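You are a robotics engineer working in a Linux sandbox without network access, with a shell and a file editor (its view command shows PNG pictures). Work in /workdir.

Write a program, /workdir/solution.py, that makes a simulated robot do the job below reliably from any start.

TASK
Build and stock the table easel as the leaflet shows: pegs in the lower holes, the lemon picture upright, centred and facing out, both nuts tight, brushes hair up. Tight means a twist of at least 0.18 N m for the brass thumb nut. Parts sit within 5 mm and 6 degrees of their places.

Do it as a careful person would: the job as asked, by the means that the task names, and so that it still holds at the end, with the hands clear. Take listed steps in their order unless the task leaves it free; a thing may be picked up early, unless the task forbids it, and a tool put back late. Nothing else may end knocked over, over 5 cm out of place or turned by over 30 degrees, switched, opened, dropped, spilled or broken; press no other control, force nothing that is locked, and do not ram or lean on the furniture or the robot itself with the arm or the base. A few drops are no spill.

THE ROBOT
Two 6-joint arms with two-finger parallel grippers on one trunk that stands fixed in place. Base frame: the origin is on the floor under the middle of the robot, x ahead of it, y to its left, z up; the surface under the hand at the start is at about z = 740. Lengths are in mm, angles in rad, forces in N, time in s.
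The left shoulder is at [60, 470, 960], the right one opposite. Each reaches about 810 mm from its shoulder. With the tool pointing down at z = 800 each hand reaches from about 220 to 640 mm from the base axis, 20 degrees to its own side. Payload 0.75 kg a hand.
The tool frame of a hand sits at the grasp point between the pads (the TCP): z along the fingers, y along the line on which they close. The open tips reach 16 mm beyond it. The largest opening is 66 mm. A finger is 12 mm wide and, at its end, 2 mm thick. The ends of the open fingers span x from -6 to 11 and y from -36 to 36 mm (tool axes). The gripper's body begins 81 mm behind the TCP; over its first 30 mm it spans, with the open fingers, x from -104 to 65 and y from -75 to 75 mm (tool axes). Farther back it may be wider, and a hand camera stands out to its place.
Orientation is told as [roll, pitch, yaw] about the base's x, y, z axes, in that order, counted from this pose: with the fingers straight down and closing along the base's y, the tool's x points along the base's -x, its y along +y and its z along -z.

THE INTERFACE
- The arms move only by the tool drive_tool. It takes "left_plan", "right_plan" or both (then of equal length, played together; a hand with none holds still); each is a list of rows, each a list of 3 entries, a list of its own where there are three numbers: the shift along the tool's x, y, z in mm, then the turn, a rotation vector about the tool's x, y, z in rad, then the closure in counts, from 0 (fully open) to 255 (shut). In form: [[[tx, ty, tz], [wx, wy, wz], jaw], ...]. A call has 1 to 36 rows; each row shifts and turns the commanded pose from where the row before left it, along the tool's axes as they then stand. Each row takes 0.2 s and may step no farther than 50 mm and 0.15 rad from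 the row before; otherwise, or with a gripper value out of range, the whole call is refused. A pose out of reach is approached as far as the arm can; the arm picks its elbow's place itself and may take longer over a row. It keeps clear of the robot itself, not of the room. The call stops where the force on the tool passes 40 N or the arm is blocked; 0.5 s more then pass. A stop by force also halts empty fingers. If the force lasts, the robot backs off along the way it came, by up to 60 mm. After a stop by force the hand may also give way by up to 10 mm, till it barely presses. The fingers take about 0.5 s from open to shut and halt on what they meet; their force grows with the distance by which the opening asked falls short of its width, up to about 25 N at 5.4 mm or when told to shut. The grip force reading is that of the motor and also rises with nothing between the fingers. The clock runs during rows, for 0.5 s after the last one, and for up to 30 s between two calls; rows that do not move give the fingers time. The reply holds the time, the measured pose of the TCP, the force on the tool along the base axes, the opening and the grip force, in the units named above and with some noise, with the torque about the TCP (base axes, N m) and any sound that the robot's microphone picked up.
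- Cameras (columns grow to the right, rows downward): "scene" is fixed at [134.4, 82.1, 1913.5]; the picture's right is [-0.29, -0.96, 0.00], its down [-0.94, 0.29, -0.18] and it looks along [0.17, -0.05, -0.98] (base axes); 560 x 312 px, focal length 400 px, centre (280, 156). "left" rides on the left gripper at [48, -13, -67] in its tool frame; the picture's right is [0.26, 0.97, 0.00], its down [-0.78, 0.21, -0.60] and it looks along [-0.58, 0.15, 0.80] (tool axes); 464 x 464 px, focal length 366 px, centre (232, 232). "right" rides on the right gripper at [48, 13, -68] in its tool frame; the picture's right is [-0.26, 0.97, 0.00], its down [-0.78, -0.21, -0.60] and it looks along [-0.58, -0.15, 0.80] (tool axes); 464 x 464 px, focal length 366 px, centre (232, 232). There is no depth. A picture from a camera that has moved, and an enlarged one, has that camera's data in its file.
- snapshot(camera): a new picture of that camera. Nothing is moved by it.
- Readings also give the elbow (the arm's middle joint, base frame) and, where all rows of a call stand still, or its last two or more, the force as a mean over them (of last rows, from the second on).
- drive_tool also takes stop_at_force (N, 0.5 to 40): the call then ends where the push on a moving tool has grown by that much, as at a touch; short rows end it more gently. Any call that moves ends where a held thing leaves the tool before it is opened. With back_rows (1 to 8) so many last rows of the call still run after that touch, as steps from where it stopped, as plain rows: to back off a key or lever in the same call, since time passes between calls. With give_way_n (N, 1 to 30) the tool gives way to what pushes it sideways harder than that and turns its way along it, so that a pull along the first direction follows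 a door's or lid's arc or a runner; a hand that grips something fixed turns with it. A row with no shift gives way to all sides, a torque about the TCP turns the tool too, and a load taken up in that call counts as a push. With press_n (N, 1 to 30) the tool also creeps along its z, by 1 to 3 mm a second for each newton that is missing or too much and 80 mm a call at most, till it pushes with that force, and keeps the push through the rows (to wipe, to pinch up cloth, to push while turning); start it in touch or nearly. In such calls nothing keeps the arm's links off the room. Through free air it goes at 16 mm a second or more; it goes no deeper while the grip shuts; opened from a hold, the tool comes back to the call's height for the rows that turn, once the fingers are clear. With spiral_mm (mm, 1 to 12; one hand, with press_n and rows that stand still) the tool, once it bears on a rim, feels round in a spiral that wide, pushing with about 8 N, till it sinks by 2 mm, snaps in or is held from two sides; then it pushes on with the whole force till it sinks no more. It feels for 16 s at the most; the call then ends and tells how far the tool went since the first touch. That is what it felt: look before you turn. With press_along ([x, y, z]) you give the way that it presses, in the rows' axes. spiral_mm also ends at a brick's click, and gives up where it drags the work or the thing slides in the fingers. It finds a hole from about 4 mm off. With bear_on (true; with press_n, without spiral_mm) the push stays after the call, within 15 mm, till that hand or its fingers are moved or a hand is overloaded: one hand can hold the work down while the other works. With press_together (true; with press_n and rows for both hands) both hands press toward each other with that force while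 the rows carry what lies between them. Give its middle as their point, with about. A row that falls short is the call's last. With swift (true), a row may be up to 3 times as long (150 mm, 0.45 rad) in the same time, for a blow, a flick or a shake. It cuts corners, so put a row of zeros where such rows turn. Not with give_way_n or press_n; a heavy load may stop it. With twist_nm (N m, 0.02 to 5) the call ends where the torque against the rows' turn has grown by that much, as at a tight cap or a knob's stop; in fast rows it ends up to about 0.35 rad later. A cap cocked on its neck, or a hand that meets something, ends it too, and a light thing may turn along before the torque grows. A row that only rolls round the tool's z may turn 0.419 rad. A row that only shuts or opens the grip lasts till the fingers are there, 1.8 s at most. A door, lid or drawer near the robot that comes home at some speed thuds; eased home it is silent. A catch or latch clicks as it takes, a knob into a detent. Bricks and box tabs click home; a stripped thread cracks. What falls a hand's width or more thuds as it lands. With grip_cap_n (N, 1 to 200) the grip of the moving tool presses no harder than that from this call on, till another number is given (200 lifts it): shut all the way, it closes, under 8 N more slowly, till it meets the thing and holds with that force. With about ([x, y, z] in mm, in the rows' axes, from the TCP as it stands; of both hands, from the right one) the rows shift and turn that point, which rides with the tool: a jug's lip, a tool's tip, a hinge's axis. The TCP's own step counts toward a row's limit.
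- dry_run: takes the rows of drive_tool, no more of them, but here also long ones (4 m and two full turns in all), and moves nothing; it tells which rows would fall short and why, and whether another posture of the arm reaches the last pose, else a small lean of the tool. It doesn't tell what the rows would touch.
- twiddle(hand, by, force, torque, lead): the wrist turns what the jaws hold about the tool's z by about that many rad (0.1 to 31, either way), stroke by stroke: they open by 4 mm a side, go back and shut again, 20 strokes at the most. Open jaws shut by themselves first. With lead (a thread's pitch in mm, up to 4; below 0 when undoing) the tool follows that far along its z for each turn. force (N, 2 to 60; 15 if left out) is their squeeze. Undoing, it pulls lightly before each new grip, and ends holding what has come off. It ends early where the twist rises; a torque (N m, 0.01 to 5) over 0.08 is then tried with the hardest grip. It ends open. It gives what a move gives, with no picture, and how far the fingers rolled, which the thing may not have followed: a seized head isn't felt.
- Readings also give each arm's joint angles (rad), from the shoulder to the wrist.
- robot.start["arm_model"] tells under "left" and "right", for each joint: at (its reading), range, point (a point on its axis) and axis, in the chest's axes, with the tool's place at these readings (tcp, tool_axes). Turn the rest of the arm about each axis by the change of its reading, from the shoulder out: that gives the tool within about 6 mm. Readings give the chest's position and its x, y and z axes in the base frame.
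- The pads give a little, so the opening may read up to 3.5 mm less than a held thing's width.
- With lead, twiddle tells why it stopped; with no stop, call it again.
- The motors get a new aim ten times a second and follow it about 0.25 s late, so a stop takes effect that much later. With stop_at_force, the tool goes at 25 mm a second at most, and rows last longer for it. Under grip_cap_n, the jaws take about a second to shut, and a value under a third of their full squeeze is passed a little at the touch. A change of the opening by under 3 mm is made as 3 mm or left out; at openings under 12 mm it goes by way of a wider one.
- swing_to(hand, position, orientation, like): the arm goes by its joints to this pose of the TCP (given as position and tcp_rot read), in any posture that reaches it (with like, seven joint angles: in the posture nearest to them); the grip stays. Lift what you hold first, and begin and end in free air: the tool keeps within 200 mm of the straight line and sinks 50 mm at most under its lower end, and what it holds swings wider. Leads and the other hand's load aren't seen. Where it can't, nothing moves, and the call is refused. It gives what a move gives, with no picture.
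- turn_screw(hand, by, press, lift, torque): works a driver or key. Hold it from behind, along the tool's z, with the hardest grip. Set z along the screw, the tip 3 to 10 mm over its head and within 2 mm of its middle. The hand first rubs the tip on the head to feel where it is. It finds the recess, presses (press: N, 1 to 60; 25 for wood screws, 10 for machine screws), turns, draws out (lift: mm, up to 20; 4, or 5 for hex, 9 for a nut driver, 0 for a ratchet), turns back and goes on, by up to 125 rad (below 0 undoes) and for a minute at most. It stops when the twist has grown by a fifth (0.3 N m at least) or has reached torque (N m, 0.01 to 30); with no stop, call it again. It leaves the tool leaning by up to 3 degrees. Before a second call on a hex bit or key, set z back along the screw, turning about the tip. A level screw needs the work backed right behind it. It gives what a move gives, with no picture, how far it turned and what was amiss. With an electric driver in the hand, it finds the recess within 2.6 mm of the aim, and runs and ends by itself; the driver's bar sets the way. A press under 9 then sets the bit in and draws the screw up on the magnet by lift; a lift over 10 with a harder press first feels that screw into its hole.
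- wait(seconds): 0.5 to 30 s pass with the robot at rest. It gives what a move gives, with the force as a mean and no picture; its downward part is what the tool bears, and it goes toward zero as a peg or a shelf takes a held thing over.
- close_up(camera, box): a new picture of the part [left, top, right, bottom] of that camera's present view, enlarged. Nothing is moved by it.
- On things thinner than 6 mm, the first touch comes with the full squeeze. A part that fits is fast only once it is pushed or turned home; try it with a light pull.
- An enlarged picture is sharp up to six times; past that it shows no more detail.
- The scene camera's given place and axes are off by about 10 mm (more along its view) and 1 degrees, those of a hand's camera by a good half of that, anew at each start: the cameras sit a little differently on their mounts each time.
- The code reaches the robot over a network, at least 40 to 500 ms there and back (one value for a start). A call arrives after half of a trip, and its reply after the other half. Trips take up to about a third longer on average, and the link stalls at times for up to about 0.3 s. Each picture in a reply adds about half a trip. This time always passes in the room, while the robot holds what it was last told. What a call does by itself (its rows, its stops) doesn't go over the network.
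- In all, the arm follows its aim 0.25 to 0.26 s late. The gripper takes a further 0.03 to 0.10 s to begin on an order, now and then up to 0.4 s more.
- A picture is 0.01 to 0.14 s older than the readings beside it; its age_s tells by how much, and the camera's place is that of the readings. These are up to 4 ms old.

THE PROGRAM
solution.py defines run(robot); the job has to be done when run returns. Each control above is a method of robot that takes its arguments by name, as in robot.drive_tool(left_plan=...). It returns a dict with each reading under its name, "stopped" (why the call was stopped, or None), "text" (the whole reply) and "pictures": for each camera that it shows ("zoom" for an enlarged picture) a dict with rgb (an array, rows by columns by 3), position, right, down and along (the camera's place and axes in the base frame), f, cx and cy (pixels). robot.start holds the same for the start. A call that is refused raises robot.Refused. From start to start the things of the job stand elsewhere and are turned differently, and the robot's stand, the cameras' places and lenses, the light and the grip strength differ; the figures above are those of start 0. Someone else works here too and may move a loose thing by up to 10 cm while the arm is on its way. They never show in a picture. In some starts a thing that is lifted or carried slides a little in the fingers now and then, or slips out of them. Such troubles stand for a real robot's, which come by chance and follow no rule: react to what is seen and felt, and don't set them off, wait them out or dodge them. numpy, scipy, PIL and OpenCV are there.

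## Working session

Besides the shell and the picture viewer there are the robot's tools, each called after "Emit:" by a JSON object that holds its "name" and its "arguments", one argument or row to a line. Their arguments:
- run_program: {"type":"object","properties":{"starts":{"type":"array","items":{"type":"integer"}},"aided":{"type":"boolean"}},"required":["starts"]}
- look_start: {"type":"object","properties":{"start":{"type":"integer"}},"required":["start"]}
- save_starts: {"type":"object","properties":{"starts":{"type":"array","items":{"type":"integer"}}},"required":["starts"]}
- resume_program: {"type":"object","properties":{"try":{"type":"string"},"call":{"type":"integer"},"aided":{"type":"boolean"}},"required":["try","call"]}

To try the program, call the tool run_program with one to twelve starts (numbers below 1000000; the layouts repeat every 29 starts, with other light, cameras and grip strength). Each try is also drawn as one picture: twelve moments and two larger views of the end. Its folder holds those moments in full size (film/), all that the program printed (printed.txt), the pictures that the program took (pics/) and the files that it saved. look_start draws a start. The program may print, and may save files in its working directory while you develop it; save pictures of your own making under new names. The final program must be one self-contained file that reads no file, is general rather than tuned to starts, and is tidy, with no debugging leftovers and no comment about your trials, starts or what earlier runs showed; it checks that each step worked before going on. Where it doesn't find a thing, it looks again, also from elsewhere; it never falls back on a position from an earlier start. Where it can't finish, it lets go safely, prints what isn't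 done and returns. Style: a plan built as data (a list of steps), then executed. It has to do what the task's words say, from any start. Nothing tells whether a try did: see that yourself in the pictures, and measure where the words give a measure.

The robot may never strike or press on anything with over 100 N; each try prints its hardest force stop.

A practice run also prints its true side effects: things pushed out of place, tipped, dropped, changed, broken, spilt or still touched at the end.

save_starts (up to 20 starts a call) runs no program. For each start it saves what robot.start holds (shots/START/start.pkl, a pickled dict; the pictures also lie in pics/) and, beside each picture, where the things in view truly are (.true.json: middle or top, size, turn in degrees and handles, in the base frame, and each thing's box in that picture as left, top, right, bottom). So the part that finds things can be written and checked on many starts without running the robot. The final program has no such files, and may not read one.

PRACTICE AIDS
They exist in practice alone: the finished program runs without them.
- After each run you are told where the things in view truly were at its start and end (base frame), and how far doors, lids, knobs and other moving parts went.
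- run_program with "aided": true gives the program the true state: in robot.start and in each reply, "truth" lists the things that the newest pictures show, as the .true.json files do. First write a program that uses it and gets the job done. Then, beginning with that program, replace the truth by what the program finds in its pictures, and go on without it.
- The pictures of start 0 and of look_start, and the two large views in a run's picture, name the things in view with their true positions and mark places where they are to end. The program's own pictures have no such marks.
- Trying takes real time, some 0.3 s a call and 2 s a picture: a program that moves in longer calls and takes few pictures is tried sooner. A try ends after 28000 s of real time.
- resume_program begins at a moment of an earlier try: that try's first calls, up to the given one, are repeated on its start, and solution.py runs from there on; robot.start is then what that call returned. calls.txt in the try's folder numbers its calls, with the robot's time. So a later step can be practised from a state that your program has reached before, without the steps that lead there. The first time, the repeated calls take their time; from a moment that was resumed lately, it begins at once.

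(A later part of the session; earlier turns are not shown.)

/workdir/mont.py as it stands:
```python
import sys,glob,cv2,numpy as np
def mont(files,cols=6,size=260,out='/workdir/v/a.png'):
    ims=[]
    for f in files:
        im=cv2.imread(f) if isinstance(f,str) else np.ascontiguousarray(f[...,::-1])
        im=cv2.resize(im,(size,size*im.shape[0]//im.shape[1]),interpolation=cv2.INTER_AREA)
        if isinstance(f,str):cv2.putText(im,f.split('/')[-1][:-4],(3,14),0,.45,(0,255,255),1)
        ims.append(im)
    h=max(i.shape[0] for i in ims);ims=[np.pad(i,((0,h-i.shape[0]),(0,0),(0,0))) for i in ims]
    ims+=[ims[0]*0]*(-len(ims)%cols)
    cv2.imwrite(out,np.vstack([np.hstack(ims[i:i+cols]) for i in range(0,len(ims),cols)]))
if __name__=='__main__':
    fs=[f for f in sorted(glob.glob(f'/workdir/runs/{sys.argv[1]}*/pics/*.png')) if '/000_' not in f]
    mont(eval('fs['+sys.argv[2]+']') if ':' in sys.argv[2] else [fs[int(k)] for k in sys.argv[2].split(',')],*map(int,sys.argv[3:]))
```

```bash
cd /workdir; for s in 49 57 51 45 53; do echo "== $s"; awk '/STEP peg 1 Homing/,/STEP green/' runs/042_start$s/log.txt | grep -v "CHECKPOINT\|truth" | sed 's/-0\.00/0/g;s/0\.00/0/g' | cut -c1-210 | head -42; done
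```

```text
== 49
c959 p331 STEP peg 1 Homing
c959 p331 views 30 (1.26 1.27 1.28 1.33)
c963 p333   nudge sees [False False] [0.62 0.40 0.67 0.35] 15.39 (0.17 0.79 16.58 4.15 -13.39 -0.25)
c963 p333 views 30 (0.99 1.00 1.09 1.09)
c967 p335     jolt base [0.55 0.57 0.61]
c967 p335     jolt ledge [0.69 0.71 0.72]
c967 p335   nudge sees [False False] [0.69 0.87 0.80 0.24] 16.48 (0.07 0.30 17.67 4.15 -13.21 -0.21)
c968 p335 views 30 (1.00 1.02 1.02 1.26)
c971 p337   nudge sees [True True] [0.61 0.67 0.75 0.77] 14.21 (0.13 0.12 16.24 2.43 -17.43 -0.72)
c977 p339     jolt upright 1 [0.79 0.81 0.73]
c977 p339     jolt peg 1 [0.48 0.80 0.81]
c977 p339   nudge sees [True True] [0.51 0.89 0.78 0.89] 10.51 (1.75 -0.10 13.53 -2.08 -21.15 -1.13)
c980 p339   nudge left 0.86 from (477.45 136.53 807.18) to (490.04 134.95 820.28) (0.49 0.44 0.61 0 0 -0.01) (0.40 -0.20 -0.70)
c981 p339   pushed (9.12 11.35 4.24) (-6.10 -2.10 -1.40)
c983 p339 views 30 (1.35 1.38 1.42 1.44)
c987 p341   nudge sees [False False] [0.66 0.90 0.80 0.45] 14.99 (0.23 1.43 15.85 5.55 -10.10 -0.15)
c987 p341 views 30 (0.28 0.28 0.28 0.29)
c991 p343     jolt peg 1 [0.48 0.72 0.70]
c991 p343   nudge sees [True True] [0.53 0.59 0.62 0.80] 9.02 (0.31 2.36 11.10 12.96 -11.99 -0.02)
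c996 p345     jolt ledge [0.68 0.75 0.74]
c996 p345   nudge sees [True True] [0.43 0.94 0.83 0.71] 9.45 (0.10 2.60 11.65 14.06 -11.46 0.11)
c999 p345   nudge left 0.94 from (482.05 125.38 812.90) to (492.44 134.22 820.33) (-0.07 0 1.28 0 0 0) (-0.60 0.70 -0.50)
c1000 p345   pushed (8.99 12.93 5.56) (-7.80 0.90 0.70)
c1002 p345 views 30 (1.21 1.32 1.33 1.36)
c1006 p347     jolt upright 1 [0.84 0.84 0.82]
c1006 p347   nudge sees [False False] [0.65 0.92 0.80 0.17] 5.11 (1.10 -0.05 5.20 0 -4.00 -0.06)
c1006 p347 views 30 (1.25 1.25 1.32 1.33)
c1010 p349   nudge sees [False False] [0.54 0.65 0.72 0.24] 5.28 (1.08 -0.08 5.37 0 -3.99 -0.02)
c1012 p349 views 30 (1.17 1.27 1.32 1.35)
c1015 p351     jolt peg 1 [0.48 0.83 0.82]
c1015 p351   nudge sees [True True] [0.49 0.65 0.67 0.91] 8.42 (0.61 2.25 10.58 13.54 -11.82 -0.21)
c1021 p353     jolt ledge [0.66 0.78 0.63]
c1021 p353     jolt peg 1 [0.66 0.86]
c1021 p353   nudge sees [True True] [0.75 0.40 0.86 0.94] 8.71 (-0.33 2.39 11.14 15.53 -11.04 -0.02)
c1022 p353   nudge left 0.92 from (483.71 123.30 812.69) to (493.26 133.54 820.33) (0.86 -0.36 0.14 0 0 0) (-0.70 1.20 -0.50)
c1023 p353   pushed (7.26 13.57 6.27) (-7.50 -0.50 -0.10)
c1025 p353 views 30 (1.17 1.18 1.20 1.23)
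c1029 p355   nudge sees [False False] [0.74 0.97 0.87 0.40] 9.92 (1.12 -0.39 10.26 -1.24 -7.54 -0.10)
c1029 p355 views 30 (1.17 1.20 1.27 1.29)
c1033 p357   nudge sees [False False] [0.53 0.51 0.68 0.10] 9.90 (1.13 -0.42 10.25 -1.24 -7.54 -0.10)
c1035 p357 views 30 (1.18 1.18 1.21 1.22)
c1038 p359     jolt upright 1 [0.48 0.54 0.54]
== 57
c1112 p373 STEP peg 1 Homing
c1113 p373 views 30 (1.17 1.20 1.21 1.21)
c1116 p375   nudge sees [True True] [0.62 0.99 0.62 0.74] 10.14 (1.06 -0.82 10.52 -2.12 -8.11 0.06)
c1121 p377     jolt peg 1 [0.61 0.67 0.68]
c1121 p377   nudge sees [True True] [0.50 0.40 0.87 0.76] 8.76 (1.00 -1.46 9.31 -4.32 -8.89 0.01)
c1125 p377   nudge right 0.94 from (486.96 -19.96 814.39) to (496.49 -22.06 818.95) (0.29 -0.59 0.80 0 0 0) (-0.10 -0.50 -0.10)
c1126 p377   pushed (7.83 -8.39 3.95) (-6.30 -5.50 0.20)
c1128 p377 views 30 (1.09 1.13 1.17 1.20)
c1132 p379   nudge sees [True True] [0.61 0.84 0.87 0.66] 8.22 (0.92 -1.07 8.74 -6.77 -6.50 0.16)
c1137 p381     jolt ledge [0.48 0.78 0.88]
c1137 p381   nudge sees [False False] [0.62 0.99 0.96 0.41] 8.26 (0.99 -1.10 8.79 -6.79 -6.75 -0.05)
c1140 p381   nudge right 0.97 from (488.14 -18.72 816.24) to (496.89 -23.17 819.15) (0.13 -0.42 0.79 0 0 0) (-1.40 -2.30 0.90)
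c1141 p381   pushed (6.73 -8.61 4.36) (-10.80 -5.20 2.60)
c1143 p381 views 30 (1.11 1.13 1.14 1.16)
c1147 p383   nudge sees [True True] [0.54 1.00 0.68 0.68] 8.87 (0.75 -1.83 9.41 -7.51 -6.05 0.05)
c1152 p385     jolt ledge [0.68 0.74 0.75]
c1152 p385   nudge sees [True True] [0.65 0.40 0.83 0.77] 8.28 (0.53 -1.35 8.85 -7.80 -6.20 0.07)
c1153 p385   nudge right 0.84 from (489.55 -17.08 816.27) to (498.30 -22.11 819.19) (0.44 0.19 -1.08 0 0 0) (-1.10 -2.70 1.50)
c1154 p385   pushed (5.62 -10 4.30) (-7.70 -2.40 0)
c1156 p385 views 30 (1.15 1.17 1.17 1.21)
c1160 p387   nudge sees [True True] [0.57 0.92 0.82 0.62] 10.21 (0.75 -0.06 10.31 -0.58 -5.31 -0.04)
c1160 p387 TROUBLE the peg 1 does not go to its place 
c1160 p387 views 30 (1.09 1.12 1.15 1.21)
c1164 p389   nudge sees [True True] [0.58 0.91 0.73 0.65] 9.39 (0.54 -0.71 9.61 -3.93 -5.41 0.01)
c1169 p391     jolt ledge [0.48 0.91]
c1169 p391   nudge sees [False False] [0.76 0.97 0.99 0.44] 9.49 (0.56 -0.79 9.70 -3.94 -5.46 -0.02)
c1171 p391   nudge right 0.97 from (488.70 -19.50 816.97) to (498.59 -21.99 819.09) (-0.23 0.45 0.84 0 0 0) (0.20 -1.40 -0.10)
c1172 p391   pushed (7.29 -5.52 3.55) (-11.00 -8.60 5.10)
c1174 p391 views 30 (1.14 1.14 1.16 1.17)
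c1177 p393   nudge sees [True True] [0.61 0.93 0.81 0.78] 9.07 (0.83 -1.22 9.38 -5.22 -5.57 -0.02)
c1179 p393 Traceback (most recent call last):
  File "/workdir/dev.py", line 16, in run
    carry_out(w,step)
    ~~~~~~~~~^^^^^^^^
  File "/workdir/lib.py", line 2651, in carry_out
    persist(world, step.thing, lambda: step.skill(world, step).run())
    ~~~~~~~^^^^^^^^^^^^^^^^^^^^^^^^^^^^^^^^^^^^^^^^^^^^^^^^^^^^^^^^^^
  File "/workdir/lib.py", line 2642, in persist
    return action()
  File "/workdir/lib.py", line 2651, in <lambda>
    persist(world, step.thing, lambda: step.skill(world, step).run())
                                       ~~~~~~~~~~~~~~~~~~~~~~~~~~~^^
== 51
c1031 p388 STEP peg 1 Homing
c1031 p388 views 30 (1.14 1.17 1.21 1.24)
c1035 p390   nudge sees [False False] [0.64 0.50 0.79 0.28] 9.50 (1.71 1.98 9.58 0.05 -3.55 0.06)
c1035 p390 views 30 (1.24 1.28 1.28 1.32)
c1039 p392   nudge sees [False False] [0.71 0.91 0.83 0.34] -4.45 (-0.19 4.06 -4.20 0.91 4.97 -0.42)
c1041 p392 views 30 (2.25 2.36 2.47 7.82)
c1044 p394     jolt ledge [0.50 0.62 0.65]
c1044 p394   nudge sees [- False] [0.72 0.88 0.73 0.35] -4.54 (-0.12 4.02 -4.29 0.92 4.95 -0.44)
c1045 p394 views 30 (1.75 1.76 7.82 7.82)
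c1049 p396     jolt base [0.49 0.43 0.51]
c1049 p396   nudge sees [False False] [0.59 0.61 0.77 0.24] -4.50 (-0.14 4.03 -4.26 0.92 4.95 -0.48)
c1049 p396 TROUBLE the peg 1 is not seen on the easel 
c1049 p396 views 30 (1.12 1.24 1.24 1.29)
c1052 p398   nudge sees [False False] [0.68 0.85 0.59 0.45] -10.54 (-1.57 0.60 -10.13 2.75 6.43 -0.07)
c1052 p398 views 30 (1.19 1.30 7.67 7.67)
c1056 p400   nudge sees [False False] [0.71 0.73 0.91 0.36] -10.70 (-1.57 0.73 -10.29 2.76 6.40 -0.10)
c1057 p400 views 30 (1.14 1.25 7.67 7.67)
c1060 p402   nudge sees [False False] [0.54 0.79 0.86 0.36] -10.72 (-1.56 0.70 -10.31 2.76 6.41 -0.10)
c1061 p402 views 30 (1.07 1.23 1.26 7.67)
c1065 p404   nudge sees [False False] [0.56 0.89 0.70 0.35] -10.69 (-1.57 0.71 -10.29 2.75 6.40 -0.05)
c1065 p404 TROUBLE the peg 1 is not seen on the easel 
c1065 p404 views 30 (1.14 1.16 1.22 1.39)
c1068 p406   nudge sees [False False] [0.63 0.74 0.70 0.43] -10.07 (-0.88 1.80 -9.43 8.32 4.07 -0.15)
c1068 p406 views 30 (1.23 7.68 7.68 7.68)
c1072 p408   nudge sees [False False] [0.65 0.73 0.89 0.31] -10 (-0.54 0.68 -9.73 3.63 4.19 0.25)
c1074 p408 views 30 (0.49 2.36 2.36 2.36)
c1077 p410     jolt peg 1 [0.48 0.43 0.50]
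c1077 p410   nudge sees [True True] [0.70 0.89 0.81 0.58] -10.55 (1.27 -0.87 -10.39 -1.63 3.06 0.53)
c1078 p410 STEP peg 2 Homing
c1079 p410 views 30 (1.14 1.15 1.23 1.23)
c1083 p412   nudge sees [True True] [0.59 1.00 0.89 0.86] 2.05 (0.19 -0.73 2.07 0.38 -3.31 0.17)
c1084 p412 STEP canvas Centring
c1084 p412 views 30 (0.88 0.89 0.94 0.96)
c1086 p413   nudge sees [False] [0.82 0.40 0.40 0.38 0.31] 0.90 (0.19 -1.64 -1.16 -0.26 1.58 -0.31)
c1086 p413 views 30 (0.89 0.89 0.92 0.98)
c1088 p414     jolt canvas [0.54 0.80]
c1088 p414   nudge sees [True] [0.77 0.40 0.40 0.33 0.88] 2.35 (0.41 -1.70 -1.16 0.96 1.81 -0.13)
c1093 p415   nudge sees [True] [0.40 0.40 0.40 0.91 0.96] 2.11 (0.32 -1.62 -2.62 0.89 1.62 -0.28)
c1096 p415   nudge right 0.71 from (524.09 159.76 882.59) to (524.10 161.87 882.60) (0.75 -0.80 0.09 0 0 0) (-4.40 -3.50 1.50)
c1097 p415   pushed (-0.73 1.20 0.35) (-1.10 -2.00 1.10)
c1100 p415 views 30 (0.96 1.01 1.02 1.09)
c1102 p416   nudge sees [True] [0.73 0.93 0.40 0.60 0.56] 0.34 (0.59 0.21 -0.76 0.85 -2.73 -1.69)
== 45
c996 p361 STEP peg 1 Homing
c996 p361 views 30 (1.19 1.26 1.27 1.31)
c1000 p363   nudge sees [True False] [0.39 0.43 0.50 0.31] 0.67 (-0.22 0.07 0.73 2.14 -3.74 -0.04)
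c1001 p363 STEP peg 2 Homing
c1001 p363 views 30 (1.30 1.33 1.40 1.40)
c1005 p365     jolt peg 2 [0.48 0.66 0.66]
c1005 p365   nudge sees [True False] [0.34 0.67 0.62 0.74] 13.95 (-1.54 0.15 15.47 -1.63 -15.71 0.40)
c1008 p365 TROUBLE the peg 2 cannot be pushed 
c1011 p365 views 30 (1.17 1.18 1.19 1.26)
c1014 p367   nudge sees [False False] [0.44 0.71 0.85 0.15] 5.27 (1.26 0.02 5.35 0.01 -4.02 -0.14)
c1014 p367 views 30 (1.25 1.28 1.31 1.34)
c1018 p369     jolt peg 2 [0.48 0.82 0.84]
c1018 p369   nudge sees [True True] [0.47 0.66 0.77 0.92] 13.32 (-1.21 0.30 15.16 6.18 -16.07 -0.28)
c1022 p371   nudge sees [True True] [0.71 0.84 0.83 0.79] 11.45 (-0.71 0.96 13.51 3.02 -17.95 -0.69)
c1024 p371   nudge left 0.83 from (438.65 320.41 807.76) to (451.96 322.95 820.70) (-0.08 -0.51 -0.03 0 0 0) (0.20 0.50 -1.90)
c1025 p371   pushed (2.51 4.98 4.02) (-6.80 0.40 -1.50)
c1027 p371 views 30 (1.29 1.32 1.33 1.39)
c1031 p373     jolt ledge [0.48 0.49 0.53]
c1031 p373   nudge sees [True True] [0.56 0.83 0.61 0.89] 8.96 (-0.71 1.68 10.09 9.76 -9.24 -0.08)
c1036 p375   nudge sees [False False] [0.29 0.94 0.73 0.46] 8.91 (-0.63 1.69 10.05 9.77 -9.27 -0.09)
c1038 p375   nudge left 0.93 from (447.85 318.23 814.24) to (457.42 324.95 820.75) (-1.10 -0.27 0.23 0 0 -0.01) (0.10 -1.60 -0.90)
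c1039 p375   pushed (0.18 2.64 3.60) (-7.10 -0.10 0.20)
c1041 p375 views 30 (1.18 1.21 1.25 1.31)
c1045 p377   nudge sees [True True] [0.46 0.59 0.52 0.80] 7.59 (0.51 1.66 8.34 7.67 -7.86 -0.10)
c1050 p379   nudge sees [False False] [0.41 0.66 0.82 0.38] 8.57 (-0.08 1.06 9.29 6.89 -8.49 -0.14)
c1051 p379   nudge left 0.97 from (456.60 322.13 815.10) to (465.85 326.99 820.52) (-0.04 0.27 -0.44 0 0 0) (-0.50 -0.70 -0.40)
c1052 p379   pushed (-1.91 1.63 5.61) (-7.00 1.60 -1.30)
c1054 p379 views 30 (1.21 1.21 1.25 1.25)
c1058 p381   nudge sees [True True] [0.46 0.50 0.59 0.72] 3.81 (0.90 -1.19 4.45 -2.85 -10.05 -0.38)
c1059 p381 STEP canvas Centring
c1059 p381 views 30 (1.07 1.08 1.19 1.24)
c1062 p382   nudge sees [True] [0.62 0.83 0.34 0.69 0.74] 0.43 (-0.30 0.51 -1.33 -1.12 1.90 0.05)
c1063 p382 STEP green pot Fitting
== 53
```

```bash
cd /workdir; cat ov.py; sed -n '/^def upright_shape/,/^def canvas_shape/p' src/b_shapes.py; sed -n 108,116p src/b_shapes.py; sed -n '/^SHAPES/,$p' src/b_shapes.py
```

```text
import sys,glob
from mont import mont
fs=sorted(glob.glob(f'/workdir/runs/{sys.argv[1]}*/ov_*.jpg'))
num=lambda f:int(f[-8:-4]);a=sys.argv[2]
if ':' in a:
    lo,hi,*st=map(int,a.split(':'));fs=[f for f in fs if lo<=num(f)<=hi][::st[0] if st else 1]
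else:fs=[min(fs,key=lambda f:abs(num(f)-int(k))) for k in a.split(',')]
mont(fs,*map(int,sys.argv[3:]))
def upright_shape():
    wood = np.vstack([box((-7, 7), (-11, 11), (1.4, POST_LENGTH - 1.4)), box((-5.4, 5.4), (-9.4, 9.4), (0, POST_LENGTH))])
    bores = [lathe([(-7, 4.35), (7, 4.35)], (z, 0))[:, ::-1] for z in (PEG_HOLE, PEG_HOLE + 40)]
    stud = lathe([(POST_LENGTH, 2.9), (STUD_TOP, 2.9)], count=16)
    return Shape([Solid(wood, 'wood', bores), Solid(stud, 'brass')], 2)


def slots(zs):
    return [box((-8, 8), (y - 12, y + 12), zs) for y in (-70, 70)]


def turned(*pieces, roughness=0.12):
    return Shape([Solid(lathe(profile), colour, [lathe(bore) for bore in bores])
                  for colour, profile, *bores in pieces], 0, roughness)


def pot_shape(colour):
    return turned((colour, [(0, 14), (0.8, 14.9), (29.7, 15)]), (colour, [(29.7, 15.9), (38.8, 15.9), (40, 14.9)]))


def brush_shape(colour):
    """Its bright ferrule mirrors the table."""
    return turned((colour, [(0, 3), (25, 4), (60, 5.2), (88, 5.9), (95.5, 5.8)]), ('table', [(95.5, 5.8), (132, 4.3)]),
                  ('hair', [(132, 4.2), (137, 4.7), (144, 3.2), (150.5, 0.5)]))


SHAPES = {
    'base': base_shape(),
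    'leaflet': Shape([Solid(np.vstack([box((-73, -71), (-210, 210), (0,)), box((71, 73), (-210, 210), (266,))]), 'white')]),
    'canvas': Shape([Solid(box((-8, 8), (-90, 90), (0, 130)), 'white')]),
    'holder': Shape([Solid(box((-29.5, 29.5), (-59.5, 59.5), (0, HOLDER_FLOOR)), 'white')]
                    + [Solid(box(xs, (-60, 60), (0, 24)), 'white') for xs in ((-30, -8.7), (8.7, 30))], 2),
    'rack': Shape([Solid(box((-30, 30), (-85, 85), (0, 24)), 'white',
                         [lathe([(4, 4.5), (24, 4.5)], (0, y)) for y in (-60, -20, 20, 60)])], 2),
    'ledge': Shape([Solid(box((-36, 16), (-105, 105), (0, 13.8)), 'wood', slots((0, 13.8))),
                    Solid(box((-36, -29), (-105, 105), (13.8, 20.5)), 'wood')]),
    'upright': upright_shape(),
    'rail': Shape([Solid(box((-12, 12), (-92, 92), (0, 13.8)), 'wood',
                         [lathe([(0, 4), (13.8, 4)], (0, y)) for y in (-70, 70)])], 2),
    'clamp': Shape([Solid(box((-32.8, 16), (-95, 95), (8, 19.6)), 'dark', slots((8, 19.6)))]
                   + [Solid(box(xs, (-45, 45), (0, 8)), 'dark') for xs in ((-32.8, -26.5), (10, 16))]),
    'cup': turned(('teal', [(0, 21), (56, 25.1)], [(3, 19.2), (56, 23.1)])),
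    'yellow pot': pot_shape('yellow'),
    'green pot': pot_shape('green'),
    'red brush': brush_shape('red'),
    'blue brush': brush_shape('blue'),
    'nut': turned(('brass', [(5, 13), (14.6, 13), (16, 12.3)], [(5, 3.3), (16, 3.3)]),
                  ('brass', [(0, 8.8), (5, 8.8)], [(0, 3.3), (5, 3.3)]), roughness=0.2),
    'peg': turned(('dark', [(18, 7), (45, 7), (46, 6.2)]), ('dark', [(0, 2.6), (1.3, 3.9), (18, 3.9)])),
}
CANVAS_IN_HOLDER = Shape(SHAPES['canvas'].solids
                         + [Solid(solid.points - HOLDER_FLOOR * Z, 'white') for solid in SHAPES['holder'].solids], 2)

PAD = np.array([3.7, 0.0, 8.0])
WIDEST = 66.0
FINGER_TIP = np.array([(x, y, 16) for x in (-1.5, 9) for y in (0, 1.5)]
                      + [(x, y, -10) for x in (-12, 16.5) for y in (2.5, 13)], float)
FINGER_ROOT = np.vstack([FINGER_TIP[4:], box((-24, 27), (5.5, 26), (-42,)), box((-31, 33), (7, 28), (-56,)),
                         box((-22, 25), (8, 28), (-78,))])
MOUNT = np.array([(x, y, z) for y in (-23, 23)
                  for x, z in ((-108, -97), (-118, -120), (-75, -143), (-40, -139), (-40, -113), (-62, -111))], float)


def hand_pieces(side):
    """The hulls of a gripper without its fingers, in the tool frame."""
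    return [box((-23, 24), (-77, 77), (-105, -76)), box((20, 62), (-30 * side, 0), (-98, -74)),
            box((-42, 14), (-23, 23), (-140, -88)), MOUNT, box((-32, 32), (-32, 32), (-225, -140))]


def swollen(points, by):
    return (points[:, None] + by * np.vstack([np.eye(3), -np.eye(3)])).reshape(-1, 3)


FINGERS = {sign: Shape([Solid(swollen(piece, 1.2) * (1, sign, 1)) for piece in (FINGER_TIP, FINGER_ROOT)])
           for sign in (1, -1)}
HANDS = {side: Shape([Solid(piece) for piece in hand_pieces(side)]) for side in SIDES.values()}
UPPER_LINK = Shape([Solid(box((-35, 35), (-50, 50), (-50, 335))), Solid(box((0, 95), (-50, 50), (265, 335))),
                    Solid(box((-70, 70), (-70, 70), (-70, 50)))])
LOWER_LINK = Shape([Solid(box((-32, 32), (-42, 42), (-30, FOREARM)))])

# The easel's frame leans back. Its origin is midway between the floors of the sockets, its z along the posts.
PLATE_Z, TRAY_Z, SOCKET_DEPTH = 18.0, 38.0, 32.5
EASEL = shift(10.2, 50, 51.4) @ turn(Y, np.radians(8.3)) @ shift(0, 0, -SOCKET_DEPTH)
POSTS = {'upright 1': -70.0, 'upright 2': 70.0}
WELLS = {'yellow': (-52, -100), 'green': (-52, -150), 'teal': (1, -125), 'red': (55, -100), 'blue': (55, -150)}
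POST_LENGTH, STUD_TOP, PEG_HOLE, HOLDER_FLOOR = 235.3, 261.0, 55.3, 6.0


SHAPES = {
    'base': base_shape(),
    'leaflet': Shape([Solid(np.vstack([box((-73, -71), (-210, 210), (0,)), box((71, 73), (-210, 210), (266,))]), 'white')]),
    'canvas': Shape([Solid(box((-8, 8), (-90, 90), (0, 130)), 'white')]),
    'holder': Shape([Solid(box((-29.5, 29.5), (-59.5, 59.5), (0, HOLDER_FLOOR)), 'white')]
                    + [Solid(box(xs, (-60, 60), (0, 24)), 'white') for xs in ((-30, -8.7), (8.7, 30))], 2),
    'rack': Shape([Solid(box((-30, 30), (-85, 85), (0, 24)), 'white',
                         [lathe([(4, 4.5), (24, 4.5)], (0, y)) for y in (-60, -20, 20, 60)])], 2),
    'ledge': Shape([Solid(box((-36, 16), (-105, 105), (0, 13.8)), 'wood', slots((0, 13.8))),
                    Solid(box((-36, -29), (-105, 105), (13.8, 20.5)), 'wood')]),
    'upright': upright_shape(),
    'rail': Shape([Solid(box((-12, 12), (-92, 92), (0, 13.8)), 'wood',
                         [lathe([(0, 4), (13.8, 4)], (0, y)) for y in (-70, 70)])], 2),
    'clamp': Shape([Solid(box((-32.8, 16), (-95, 95), (8, 19.6)), 'dark', slots((8, 19.6)))]
                   + [Solid(box(xs, (-45, 45), (0, 8)), 'dark') for xs in ((-32.8, -26.5), (10, 16))]),
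    'cup': turned(('teal', [(0, 21), (56, 25.1)], [(3, 19.2), (56, 23.1)])),
    'yellow pot': pot_shape('yellow'),
    'green pot': pot_shape('green'),
    'red brush': brush_shape('red'),
    'blue brush': brush_shape('blue'),
    'nut': turned(('brass', [(5, 13), (14.6, 13), (16, 12.3)], [(5, 3.3), (16, 3.3)]),
                  ('brass', [(0, 8.8), (5, 8.8)], [(0, 3.3), (5, 3.3)]), roughness=0.2),
    'peg': turned(('dark', [(18, 7), (45, 7), (46, 6.2)]), ('dark', [(0, 2.6), (1.3, 3.9), (18, 3.9)])),
}
CANVAS_IN_HOLDER = Shape(SHAPES['canvas'].solids
                         + [Solid(solid.points - HOLDER_FLOOR * Z, 'white') for solid in SHAPES['holder'].solids], 2)

PAD = np.array([3.7, 0.0, 8.0])
WIDEST = 66.0
FINGER_TIP = np.array([(x, y, 16) for x in (-1.5, 9) for y in (0, 1.5)]
                      + [(x, y, -10) for x in (-12, 16.5) for y in (2.5, 13)], float)
FINGER_ROOT = np.vstack([FINGER_TIP[4:], box((-24, 27), (5.5, 26), (-42,)), box((-31, 33), (7, 28), (-56,)),
                         box((-22, 25), (8, 28), (-78,))])
MOUNT = np.array([(x, y, z) for y in (-23, 23)
                  for x, z in ((-108, -97), (-118, -120), (-75, -143), (-40, -139), (-40, -113), (-62, -111))], float)


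def hand_pieces(side):
    """The hulls of a gripper without its fingers, in the tool frame."""
    return [box((-23, 24), (-77, 77), (-105, -76)), box((20, 62), (-30 * side, 0), (-98, -74)),
            box((-42, 14), (-23, 23), (-140, -88)), MOUNT, box((-32, 32), (-32, 32), (-225, -140))]


def swollen(points, by):
    return (points[:, None] + by * np.vstack([np.eye(3), -np.eye(3)])).reshape(-1, 3)


FINGERS = {sign: Shape([Solid(swollen(piece, 1.2) * (1, sign, 1)) for piece in (FINGER_TIP, FINGER_ROOT)])
           for sign in (1, -1)}
HANDS = {side: Shape([Solid(piece) for piece in hand_pieces(side)]) for side in SIDES.values()}
UPPER_LINK = Shape([Solid(box((-35, 35), (-50, 50), (-50, 335))), Solid(box((0, 95), (-50, 50), (265, 335))),
                    Solid(box((-70, 70), (-70, 70), (-70, 50)))])
LOWER_LINK = Shape([Solid(box((-32, 32), (-42, 42), (-30, FOREARM)))])
```

```bash
cd /workdir; python3 ov.py 042_start49 962,970,971,976,977,990,991,995,996,1015,1020,1021 4 400; cp v/a.png v/b.png;  python3 ov.py 042_start57 1115,1116,1120,1121,1131,1132,1136,1137,1146,1147,1151,1152 4 400
```

```text
(no output)
```

View /workdir/v/b.png

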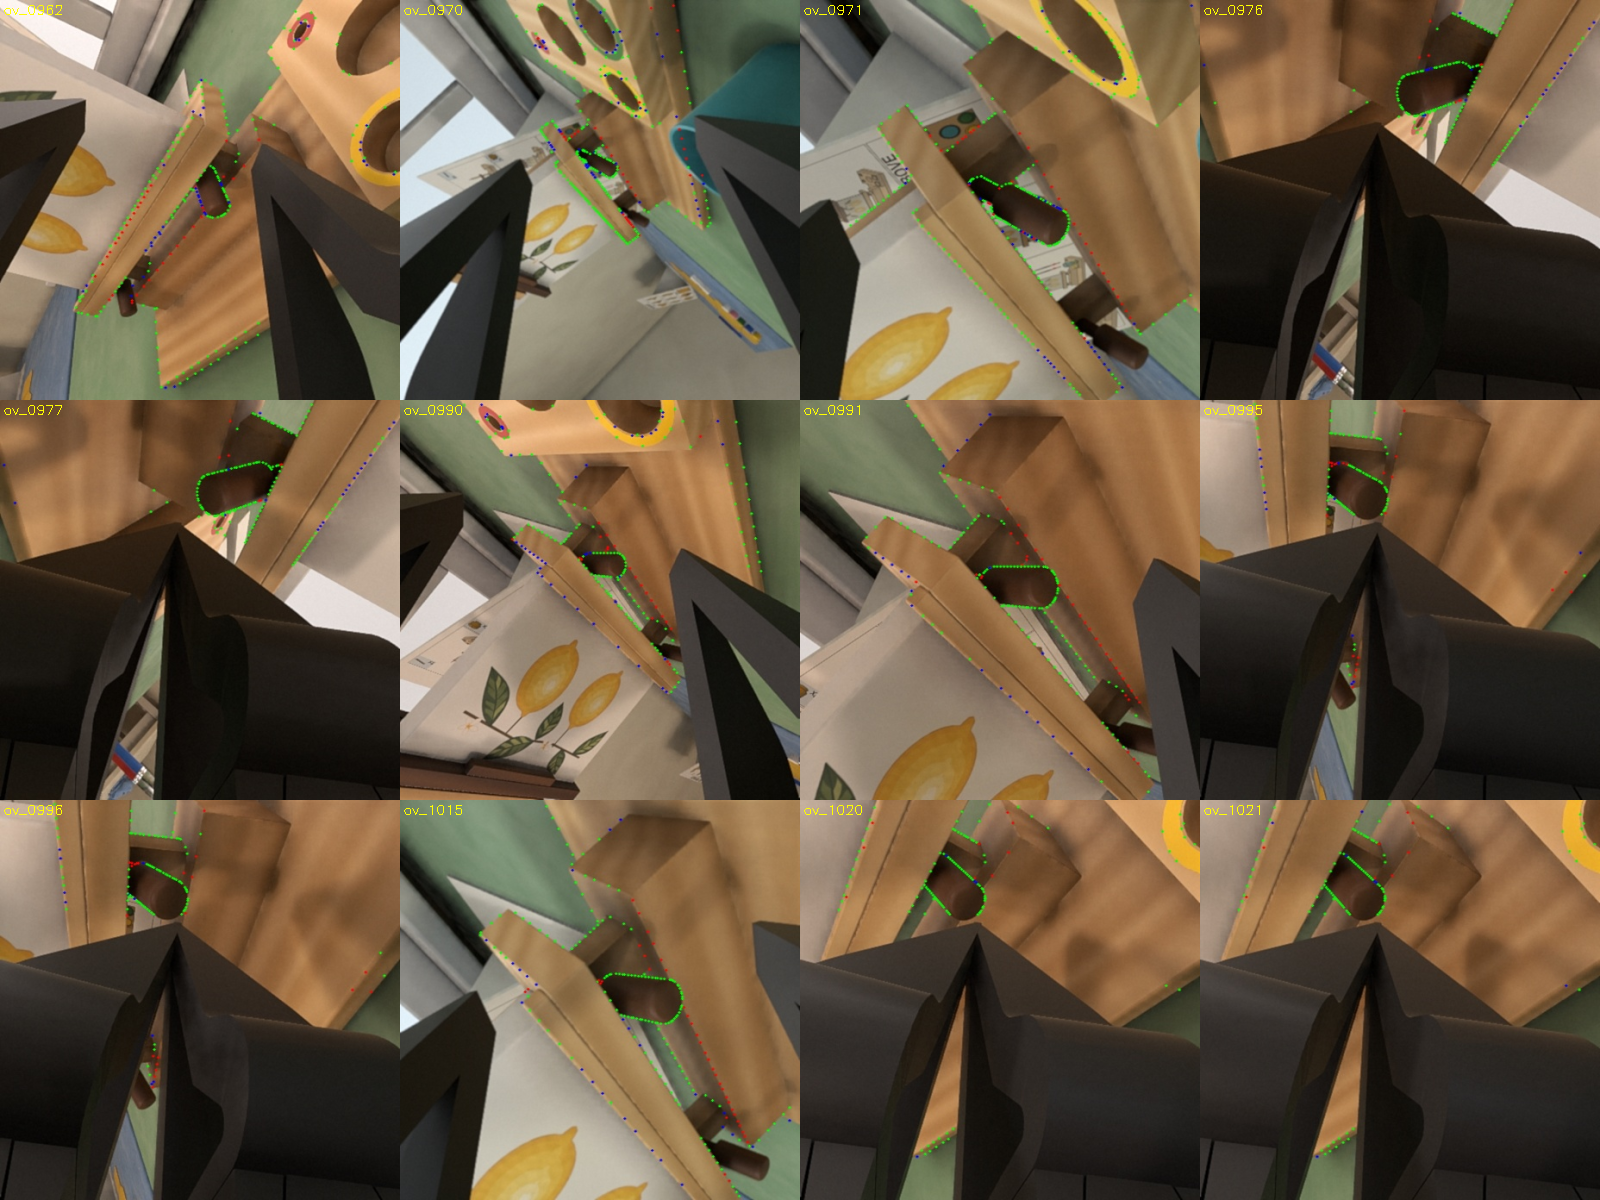

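View /workdir/v/a.png

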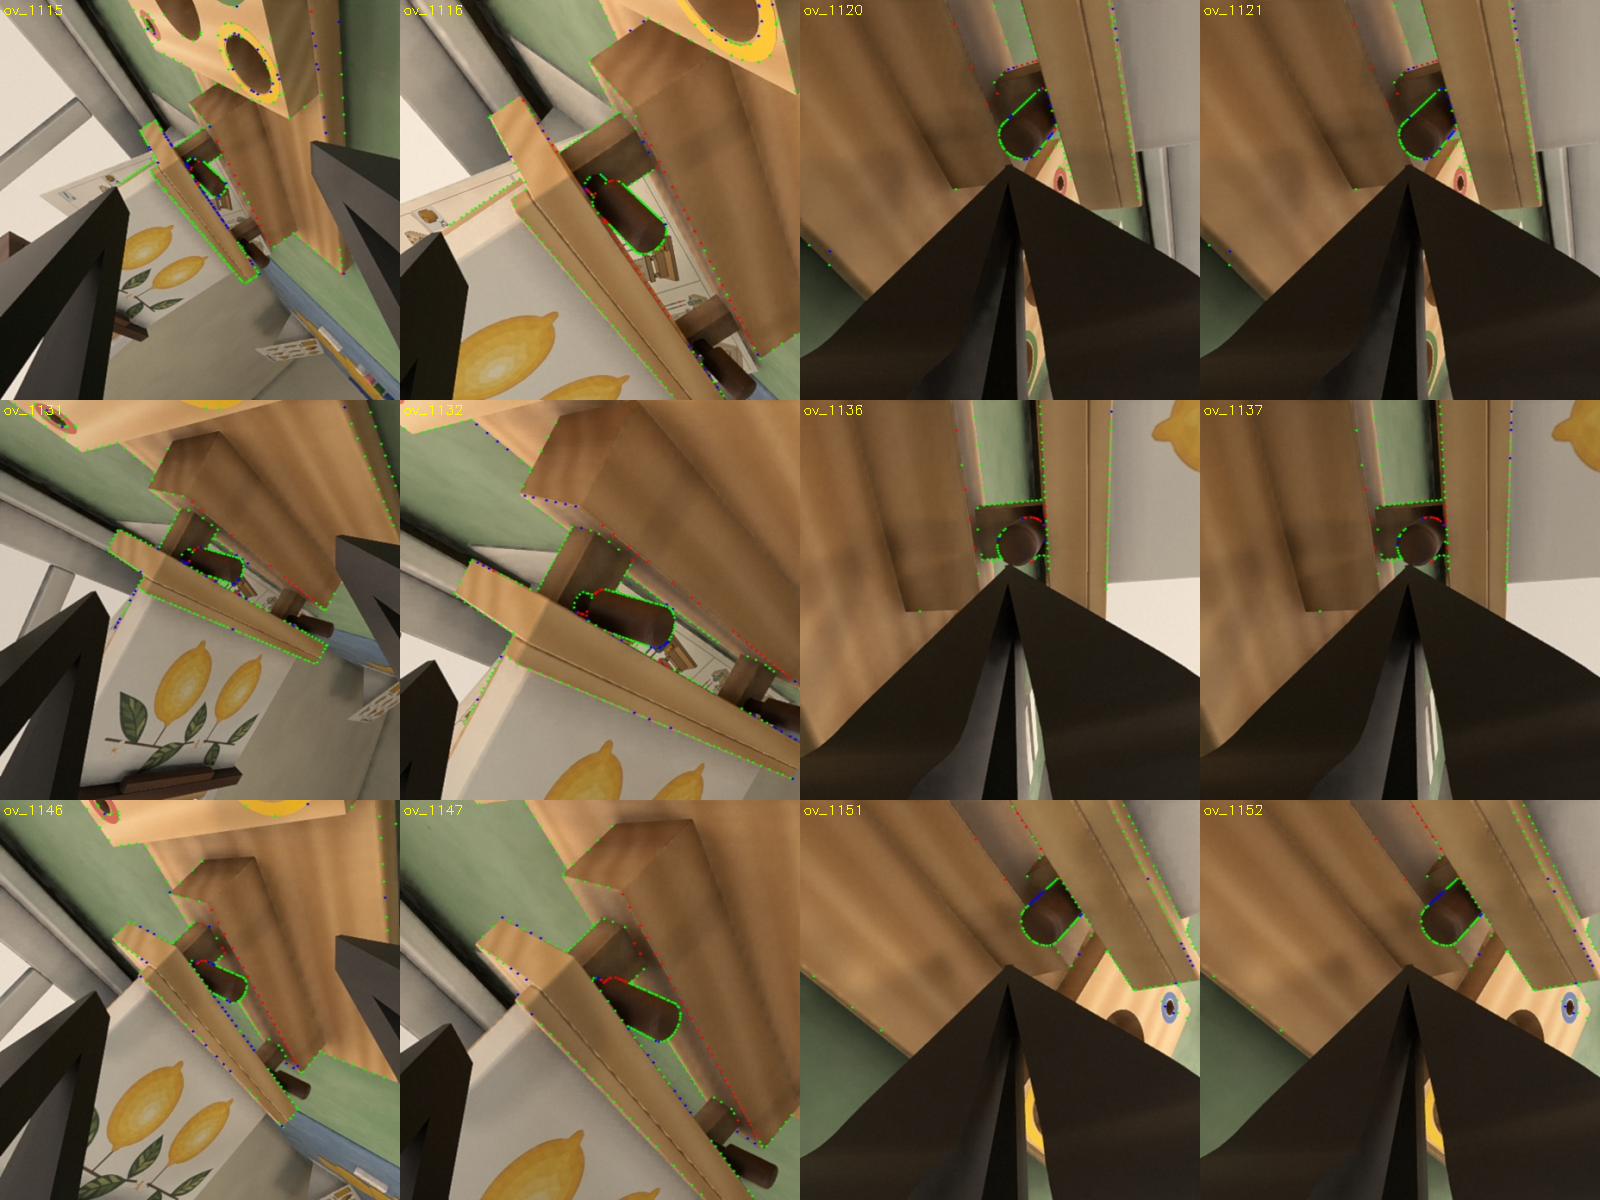

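```bash
cd /workdir; for r in runs/037_start{20,21,23,24,26,27,46,48} runs/042_start{44,45,57,49,55,47,51,53,35,39,43}; do echo "== $r: $(grep 'astray peg' $r/log.txt | head -2 | cut -d' ' -f4- | tr '\n' '|') :: $(awk '/STEP peg . Homing/{f=1} f&&/nudge sees \[True/{print $(NF-6);f=0}' $r/log.txt | tr '\n' ' ') :: $(grep 'astray \(ledge\|clamp\)' $r/log.txt | cut -d' ' -f4- | tr '\n' '|')"; done; cat rp.py
```

```text
== runs/037_start20: peg 1 (-0.24 0.25 0.24) 3.19|peg 2 (-0.06 0.13 0.43) 2.57| ::  :: ledge (0.14 -0.76 -0.04) 1.38|clamp (-0.68 -0.35 0.10) 0.74|ledge (-0.96 -1.20 0.27) 1.90|clamp (0.40 -0.22 -0.81) 2.38|
== runs/037_start21: peg 1 (-0.15 0.19 0.02) 2.34|peg 2 (-0.21 0.54 0.17) 3.07| ::  :: ledge (0.26 -0.40 0.34) 1.84|clamp (-0.54 0.31 -0.43) 0.65|ledge (-0.43 -1.32 -0.92) 4.61|clamp (0.79 0.01 -2.34) 1.94|
== runs/037_start23: peg 1 (-0.12 0.11 0.18) 2.48|peg 2 (-0.11 -0.04 0.20) 2.48| ::  :: ledge (-0.56 -1.09 0.41) 1.49|clamp (-1.19 -2.08 -0.10) 1.66|ledge (0.18 -0.12 0.43) 1.79|clamp (1.32 0.62 0.41) 1.82|
== runs/037_start24: peg 1 (-0.03 0.08 0.17) 2.96|peg 2 (-0.32 -0.36 -0.00) 2.54| ::  :: ledge (0.03 -0.73 0.19) 1.71|clamp (-0.14 1.46 -0.03) 1.64|
== runs/037_start26: peg 1 (-0.27 1.55 -0.40) 3.27|peg 2 (-0.19 -0.23 0.33) 3.10| ::  :: ledge (-0.44 -0.76 -0.17) 1.21|
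== runs/037_start27: peg 1 (-0.27 -0.21 0.27) 3.16|peg 2 (-0.37 0.02 0.28) 3.08| ::  :: ledge (0.62 0.94 -1.27) 1.26|clamp (0.43 -0.50 -0.42) 1.43|ledge (0.03 -0.25 0.30) 1.41|clamp (1.07 -0.53 0.11) 2.44|
== runs/037_start46: peg 1 (-0.76 0.27 0.44) 2.99|peg 2 (-0.44 -0.15 0.46) 3.27| ::  :: ledge (0.56 -0.36 0.10) 2.13|clamp (-0.38 -0.02 -0.10) 0.18|ledge (-2.50 0.04 -0.15) 3.43|clamp (-0.40 0.37 -2.32) 1.57|
== runs/037_start48: peg 1 (0.04 0.68 -0.15) 2.19|peg 2 (-0.19 -0.40 0.30) 3.37| ::  :: ledge (0.03 -0.11 -0.26) 1.20|clamp (-0.45 -0.73 -0.14) 0.99|ledge (-0.14 -2.47 -1.43) 2.42|clamp (3.17 -2.59 -3.20) 1.95|
== runs/042_start44: peg 1 (-0.48 0.17 0.40) 3.18|peg 2 (-0.19 -0.39 0.43) 3.27| ::  :: ledge (0.60 0.20 -0.41) 1.16|clamp (0.09 0.50 -0.29) 1.88|
== runs/042_start45: peg 1 (-0.07 0.13 0.22) 2.72|peg 2 (-0.33 -0.13 0.33) 2.99| :: 0.67 13.95  :: ledge (-0.55 -0.46 -0.37) 2.05|clamp (-0.54 -0.17 -0.04) 1.84|
== runs/042_start57: peg 1 (-0.23 -0.01 -0.14) 2.81|peg 2 (-0.40 -0.11 0.15) 3.01| :: 10.14  :: ledge (0.24 -0.90 -0.11) 2.09|clamp (0.33 1.17 -0.26) 1.44|
== runs/042_start49: peg 1 (-0.23 0.06 0.55) 3.22|peg 2 (-0.53 0.52 -0.22) 1.81| :: 14.21 13.60  :: ledge (-0.22 -0.45 0.01) 1.71|clamp (0.34 -0.61 -0.02) 0.20|
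== runs/042_start55: peg 1 (-0.05 0.30 0.35) 2.84|peg 2 (-0.30 -0.08 0.41) 2.55| :: 2.51 -1.69  :: ledge (-0.47 -0.05 -0.28) 1.54|clamp (0.19 0.28 0.57) 0.86|
== runs/042_start47: peg 1 (-0.14 0.29 0.22) 3.05|peg 2 (-0.27 -0.19 -0.23) 1.94| :: -3.67 1.96 0.68 -0.52  :: ledge (0.67 -0.16 -0.28) 1.10|clamp (-0.15 0.75 -0.45) 1.46|ledge (1.40 0.98 0.51) 2.21|clamp (-2.29 -0.69 -0.45) 8.29|
== runs/042_start51: peg 1 (-0.03 -0.05 0.22) 2.55|peg 2 (-0.39 0.33 -0.05) 2.41| :: -10.55 2.05  :: ledge (0.25 0.48 0.17) 1.94|clamp (-3.76 5.13 -1.46) 2.44|clamp (0.52 -0.39 -0.26) 0.23|
== runs/042_start53: peg 1 (-0.00 -0.28 -0.23) 1.79|peg 2 (-0.06 0.03 0.22) 2.60| ::  :: ledge (-0.14 -0.59 0.11) 1.50|clamp (0.02 0.80 -0.65) 0.66|
== runs/042_start35: peg 1 (-0.11 -0.05 0.00) 2.43|peg 2 (-0.26 0.17 0.24) 2.69| ::  :: ledge (0.59 0.30 -0.18) 2.53|clamp (-0.64 0.25 -0.29) 0.76|
== runs/042_start39: peg 1 (-0.14 -0.13 0.17) 2.33|peg 2 (-0.17 -0.19 0.10) 2.21| ::  :: ledge (-0.47 -0.53 -0.73) 0.48|clamp (-0.39 -0.38 0.63) 0.90|
== runs/042_start43: peg 1 (-0.94 0.11 -0.10) 2.68|peg 2 (-0.14 -0.21 0.23) 2.68| :: 0.70 1.13  :: ledge (-0.03 0.28 -0.59) 1.96|clamp (-0.08 0.99 -0.23) 1.34|
import os,sys;os.environ['NOOV']='1'
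from harness import *
import harness
S['log']=sys.stdout
def setup(run,call):
    key,rec=pickle.load(open(glob.glob(f'runs/{run}*/rec{call}.pkl')[0],'rb'))
    return load(key)[0],rec
def feed(w,e):
    for a,q,wd in zip(w.arms,e['q'],e['width']):
        if np.abs(q-a.joints.reading).max()>1e-4:a.joints.moved(q)
        a.width=wd
    S['truth']=e['truth'];S['calls']=e['call']
    return [Picture([a.camera for a in w.arms if a.name==p[0]][0],p[1] if p[1].ndim==3 else cv2.imdecode(p[1],1),*p[2:]) for p in e['pics']]
def draw(w,picture,things,around,size=440,pad=30,dots=True):
    px=picture.pixels(move(inv(picture.camera.T)@around.T,around.shape.points));c=(px.min(0)+px.max(0))/2;h=min(np.ptp(px,axis=0).max()/2+pad,190)
    k=size/2/h;M=np.array([[k,0,size/2-k*c[0]],[0,k,size/2-k*c[1]]])
    im=cv2.warpAffine((255*(picture.rgb[...,::-1]/255)**.65).astype(np.uint8),M,(size,size),flags=cv2.INTER_CUBIC)
    for t in things if dots else ():
        line=outline(picture,picture.camera.T,t.shape,t.T,w.backdrop([t]))
        if line is None:continue
        e,cl=find_edges(picture,line,3)
        for p,ee,cc in zip(line.pixels[::2],e[::2],cl[::2]):
            cv2.circle(im,tuple(np.rint((M@np.r_[p,1])*8).astype(int)),9,(0,255,0) if cc>.3 and abs(ee)<2*line.grain else (255,0,0) if cc>.3 else (0,0,255),-1,cv2.LINE_AA,3)
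    cv2.putText(im,str(S['calls']),(4,16),0,.5,(0,255,255));return im
def sheet(ims,cols):
    ims=ims+[ims[0]*0]*(-len(ims)%cols)
    cv2.imwrite('v/a.png',np.vstack([np.hstack(ims[i:i+cols]) for i in range(0,len(ims),cols)]))
```

```bash
cd /workdir; grep -n "STEP nut\|STEP peg 1 Homing" runs/042_start49/log.txt runs/042_start57/log.txt runs/042_start53/log.txt| cut -c1-90; ls runs/042_start49/film; python3 ov.py 042_start49 585,590,596,610,660,720,770,790,797,803,815,940 4 400
```

```text
runs/042_start49/log.txt:285:c532 p242 STEP nut 1 Threading
runs/042_start49/log.txt:317:c602 p263 STEP nut 1 Tightening
runs/042_start49/log.txt:407:c773 p291 STEP nut 2 Threading
runs/042_start49/log.txt:426:c811 p307 STEP nut 2 Tightening
runs/042_start49/log.txt:501:c959 p331 STEP peg 1 Homing
runs/042_start57/log.txt:346:c638 p275 STEP nut 1 Threading
runs/042_start57/log.txt:367:c679 p291 STEP nut 1 Tightening
runs/042_start57/log.txt:490:c910 p333 STEP nut 2 Threading
runs/042_start57/log.txt:511:c951 p349 STEP nut 2 Tightening
runs/042_start57/log.txt:580:c1112 p373 STEP peg 1 Homing
runs/042_start53/log.txt:444:c735 p323 STEP nut 1 Threading
runs/042_start53/log.txt:475:c790 p344 STEP nut 1 Tightening
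runs/042_start53/log.txt:573:c1013 p384 STEP nut 2 Threading
runs/042_start53/log.txt:594:c1054 p400 STEP nut 2 Tightening
00_0s.png
01_69s.png
02_126s.png
03_276s.png
04_427s.png
05_660s.png
06_910s.png
07_1124s.png
08_1385s.png
09_1903s.png
10_2343s.png
11_2747s.png
```

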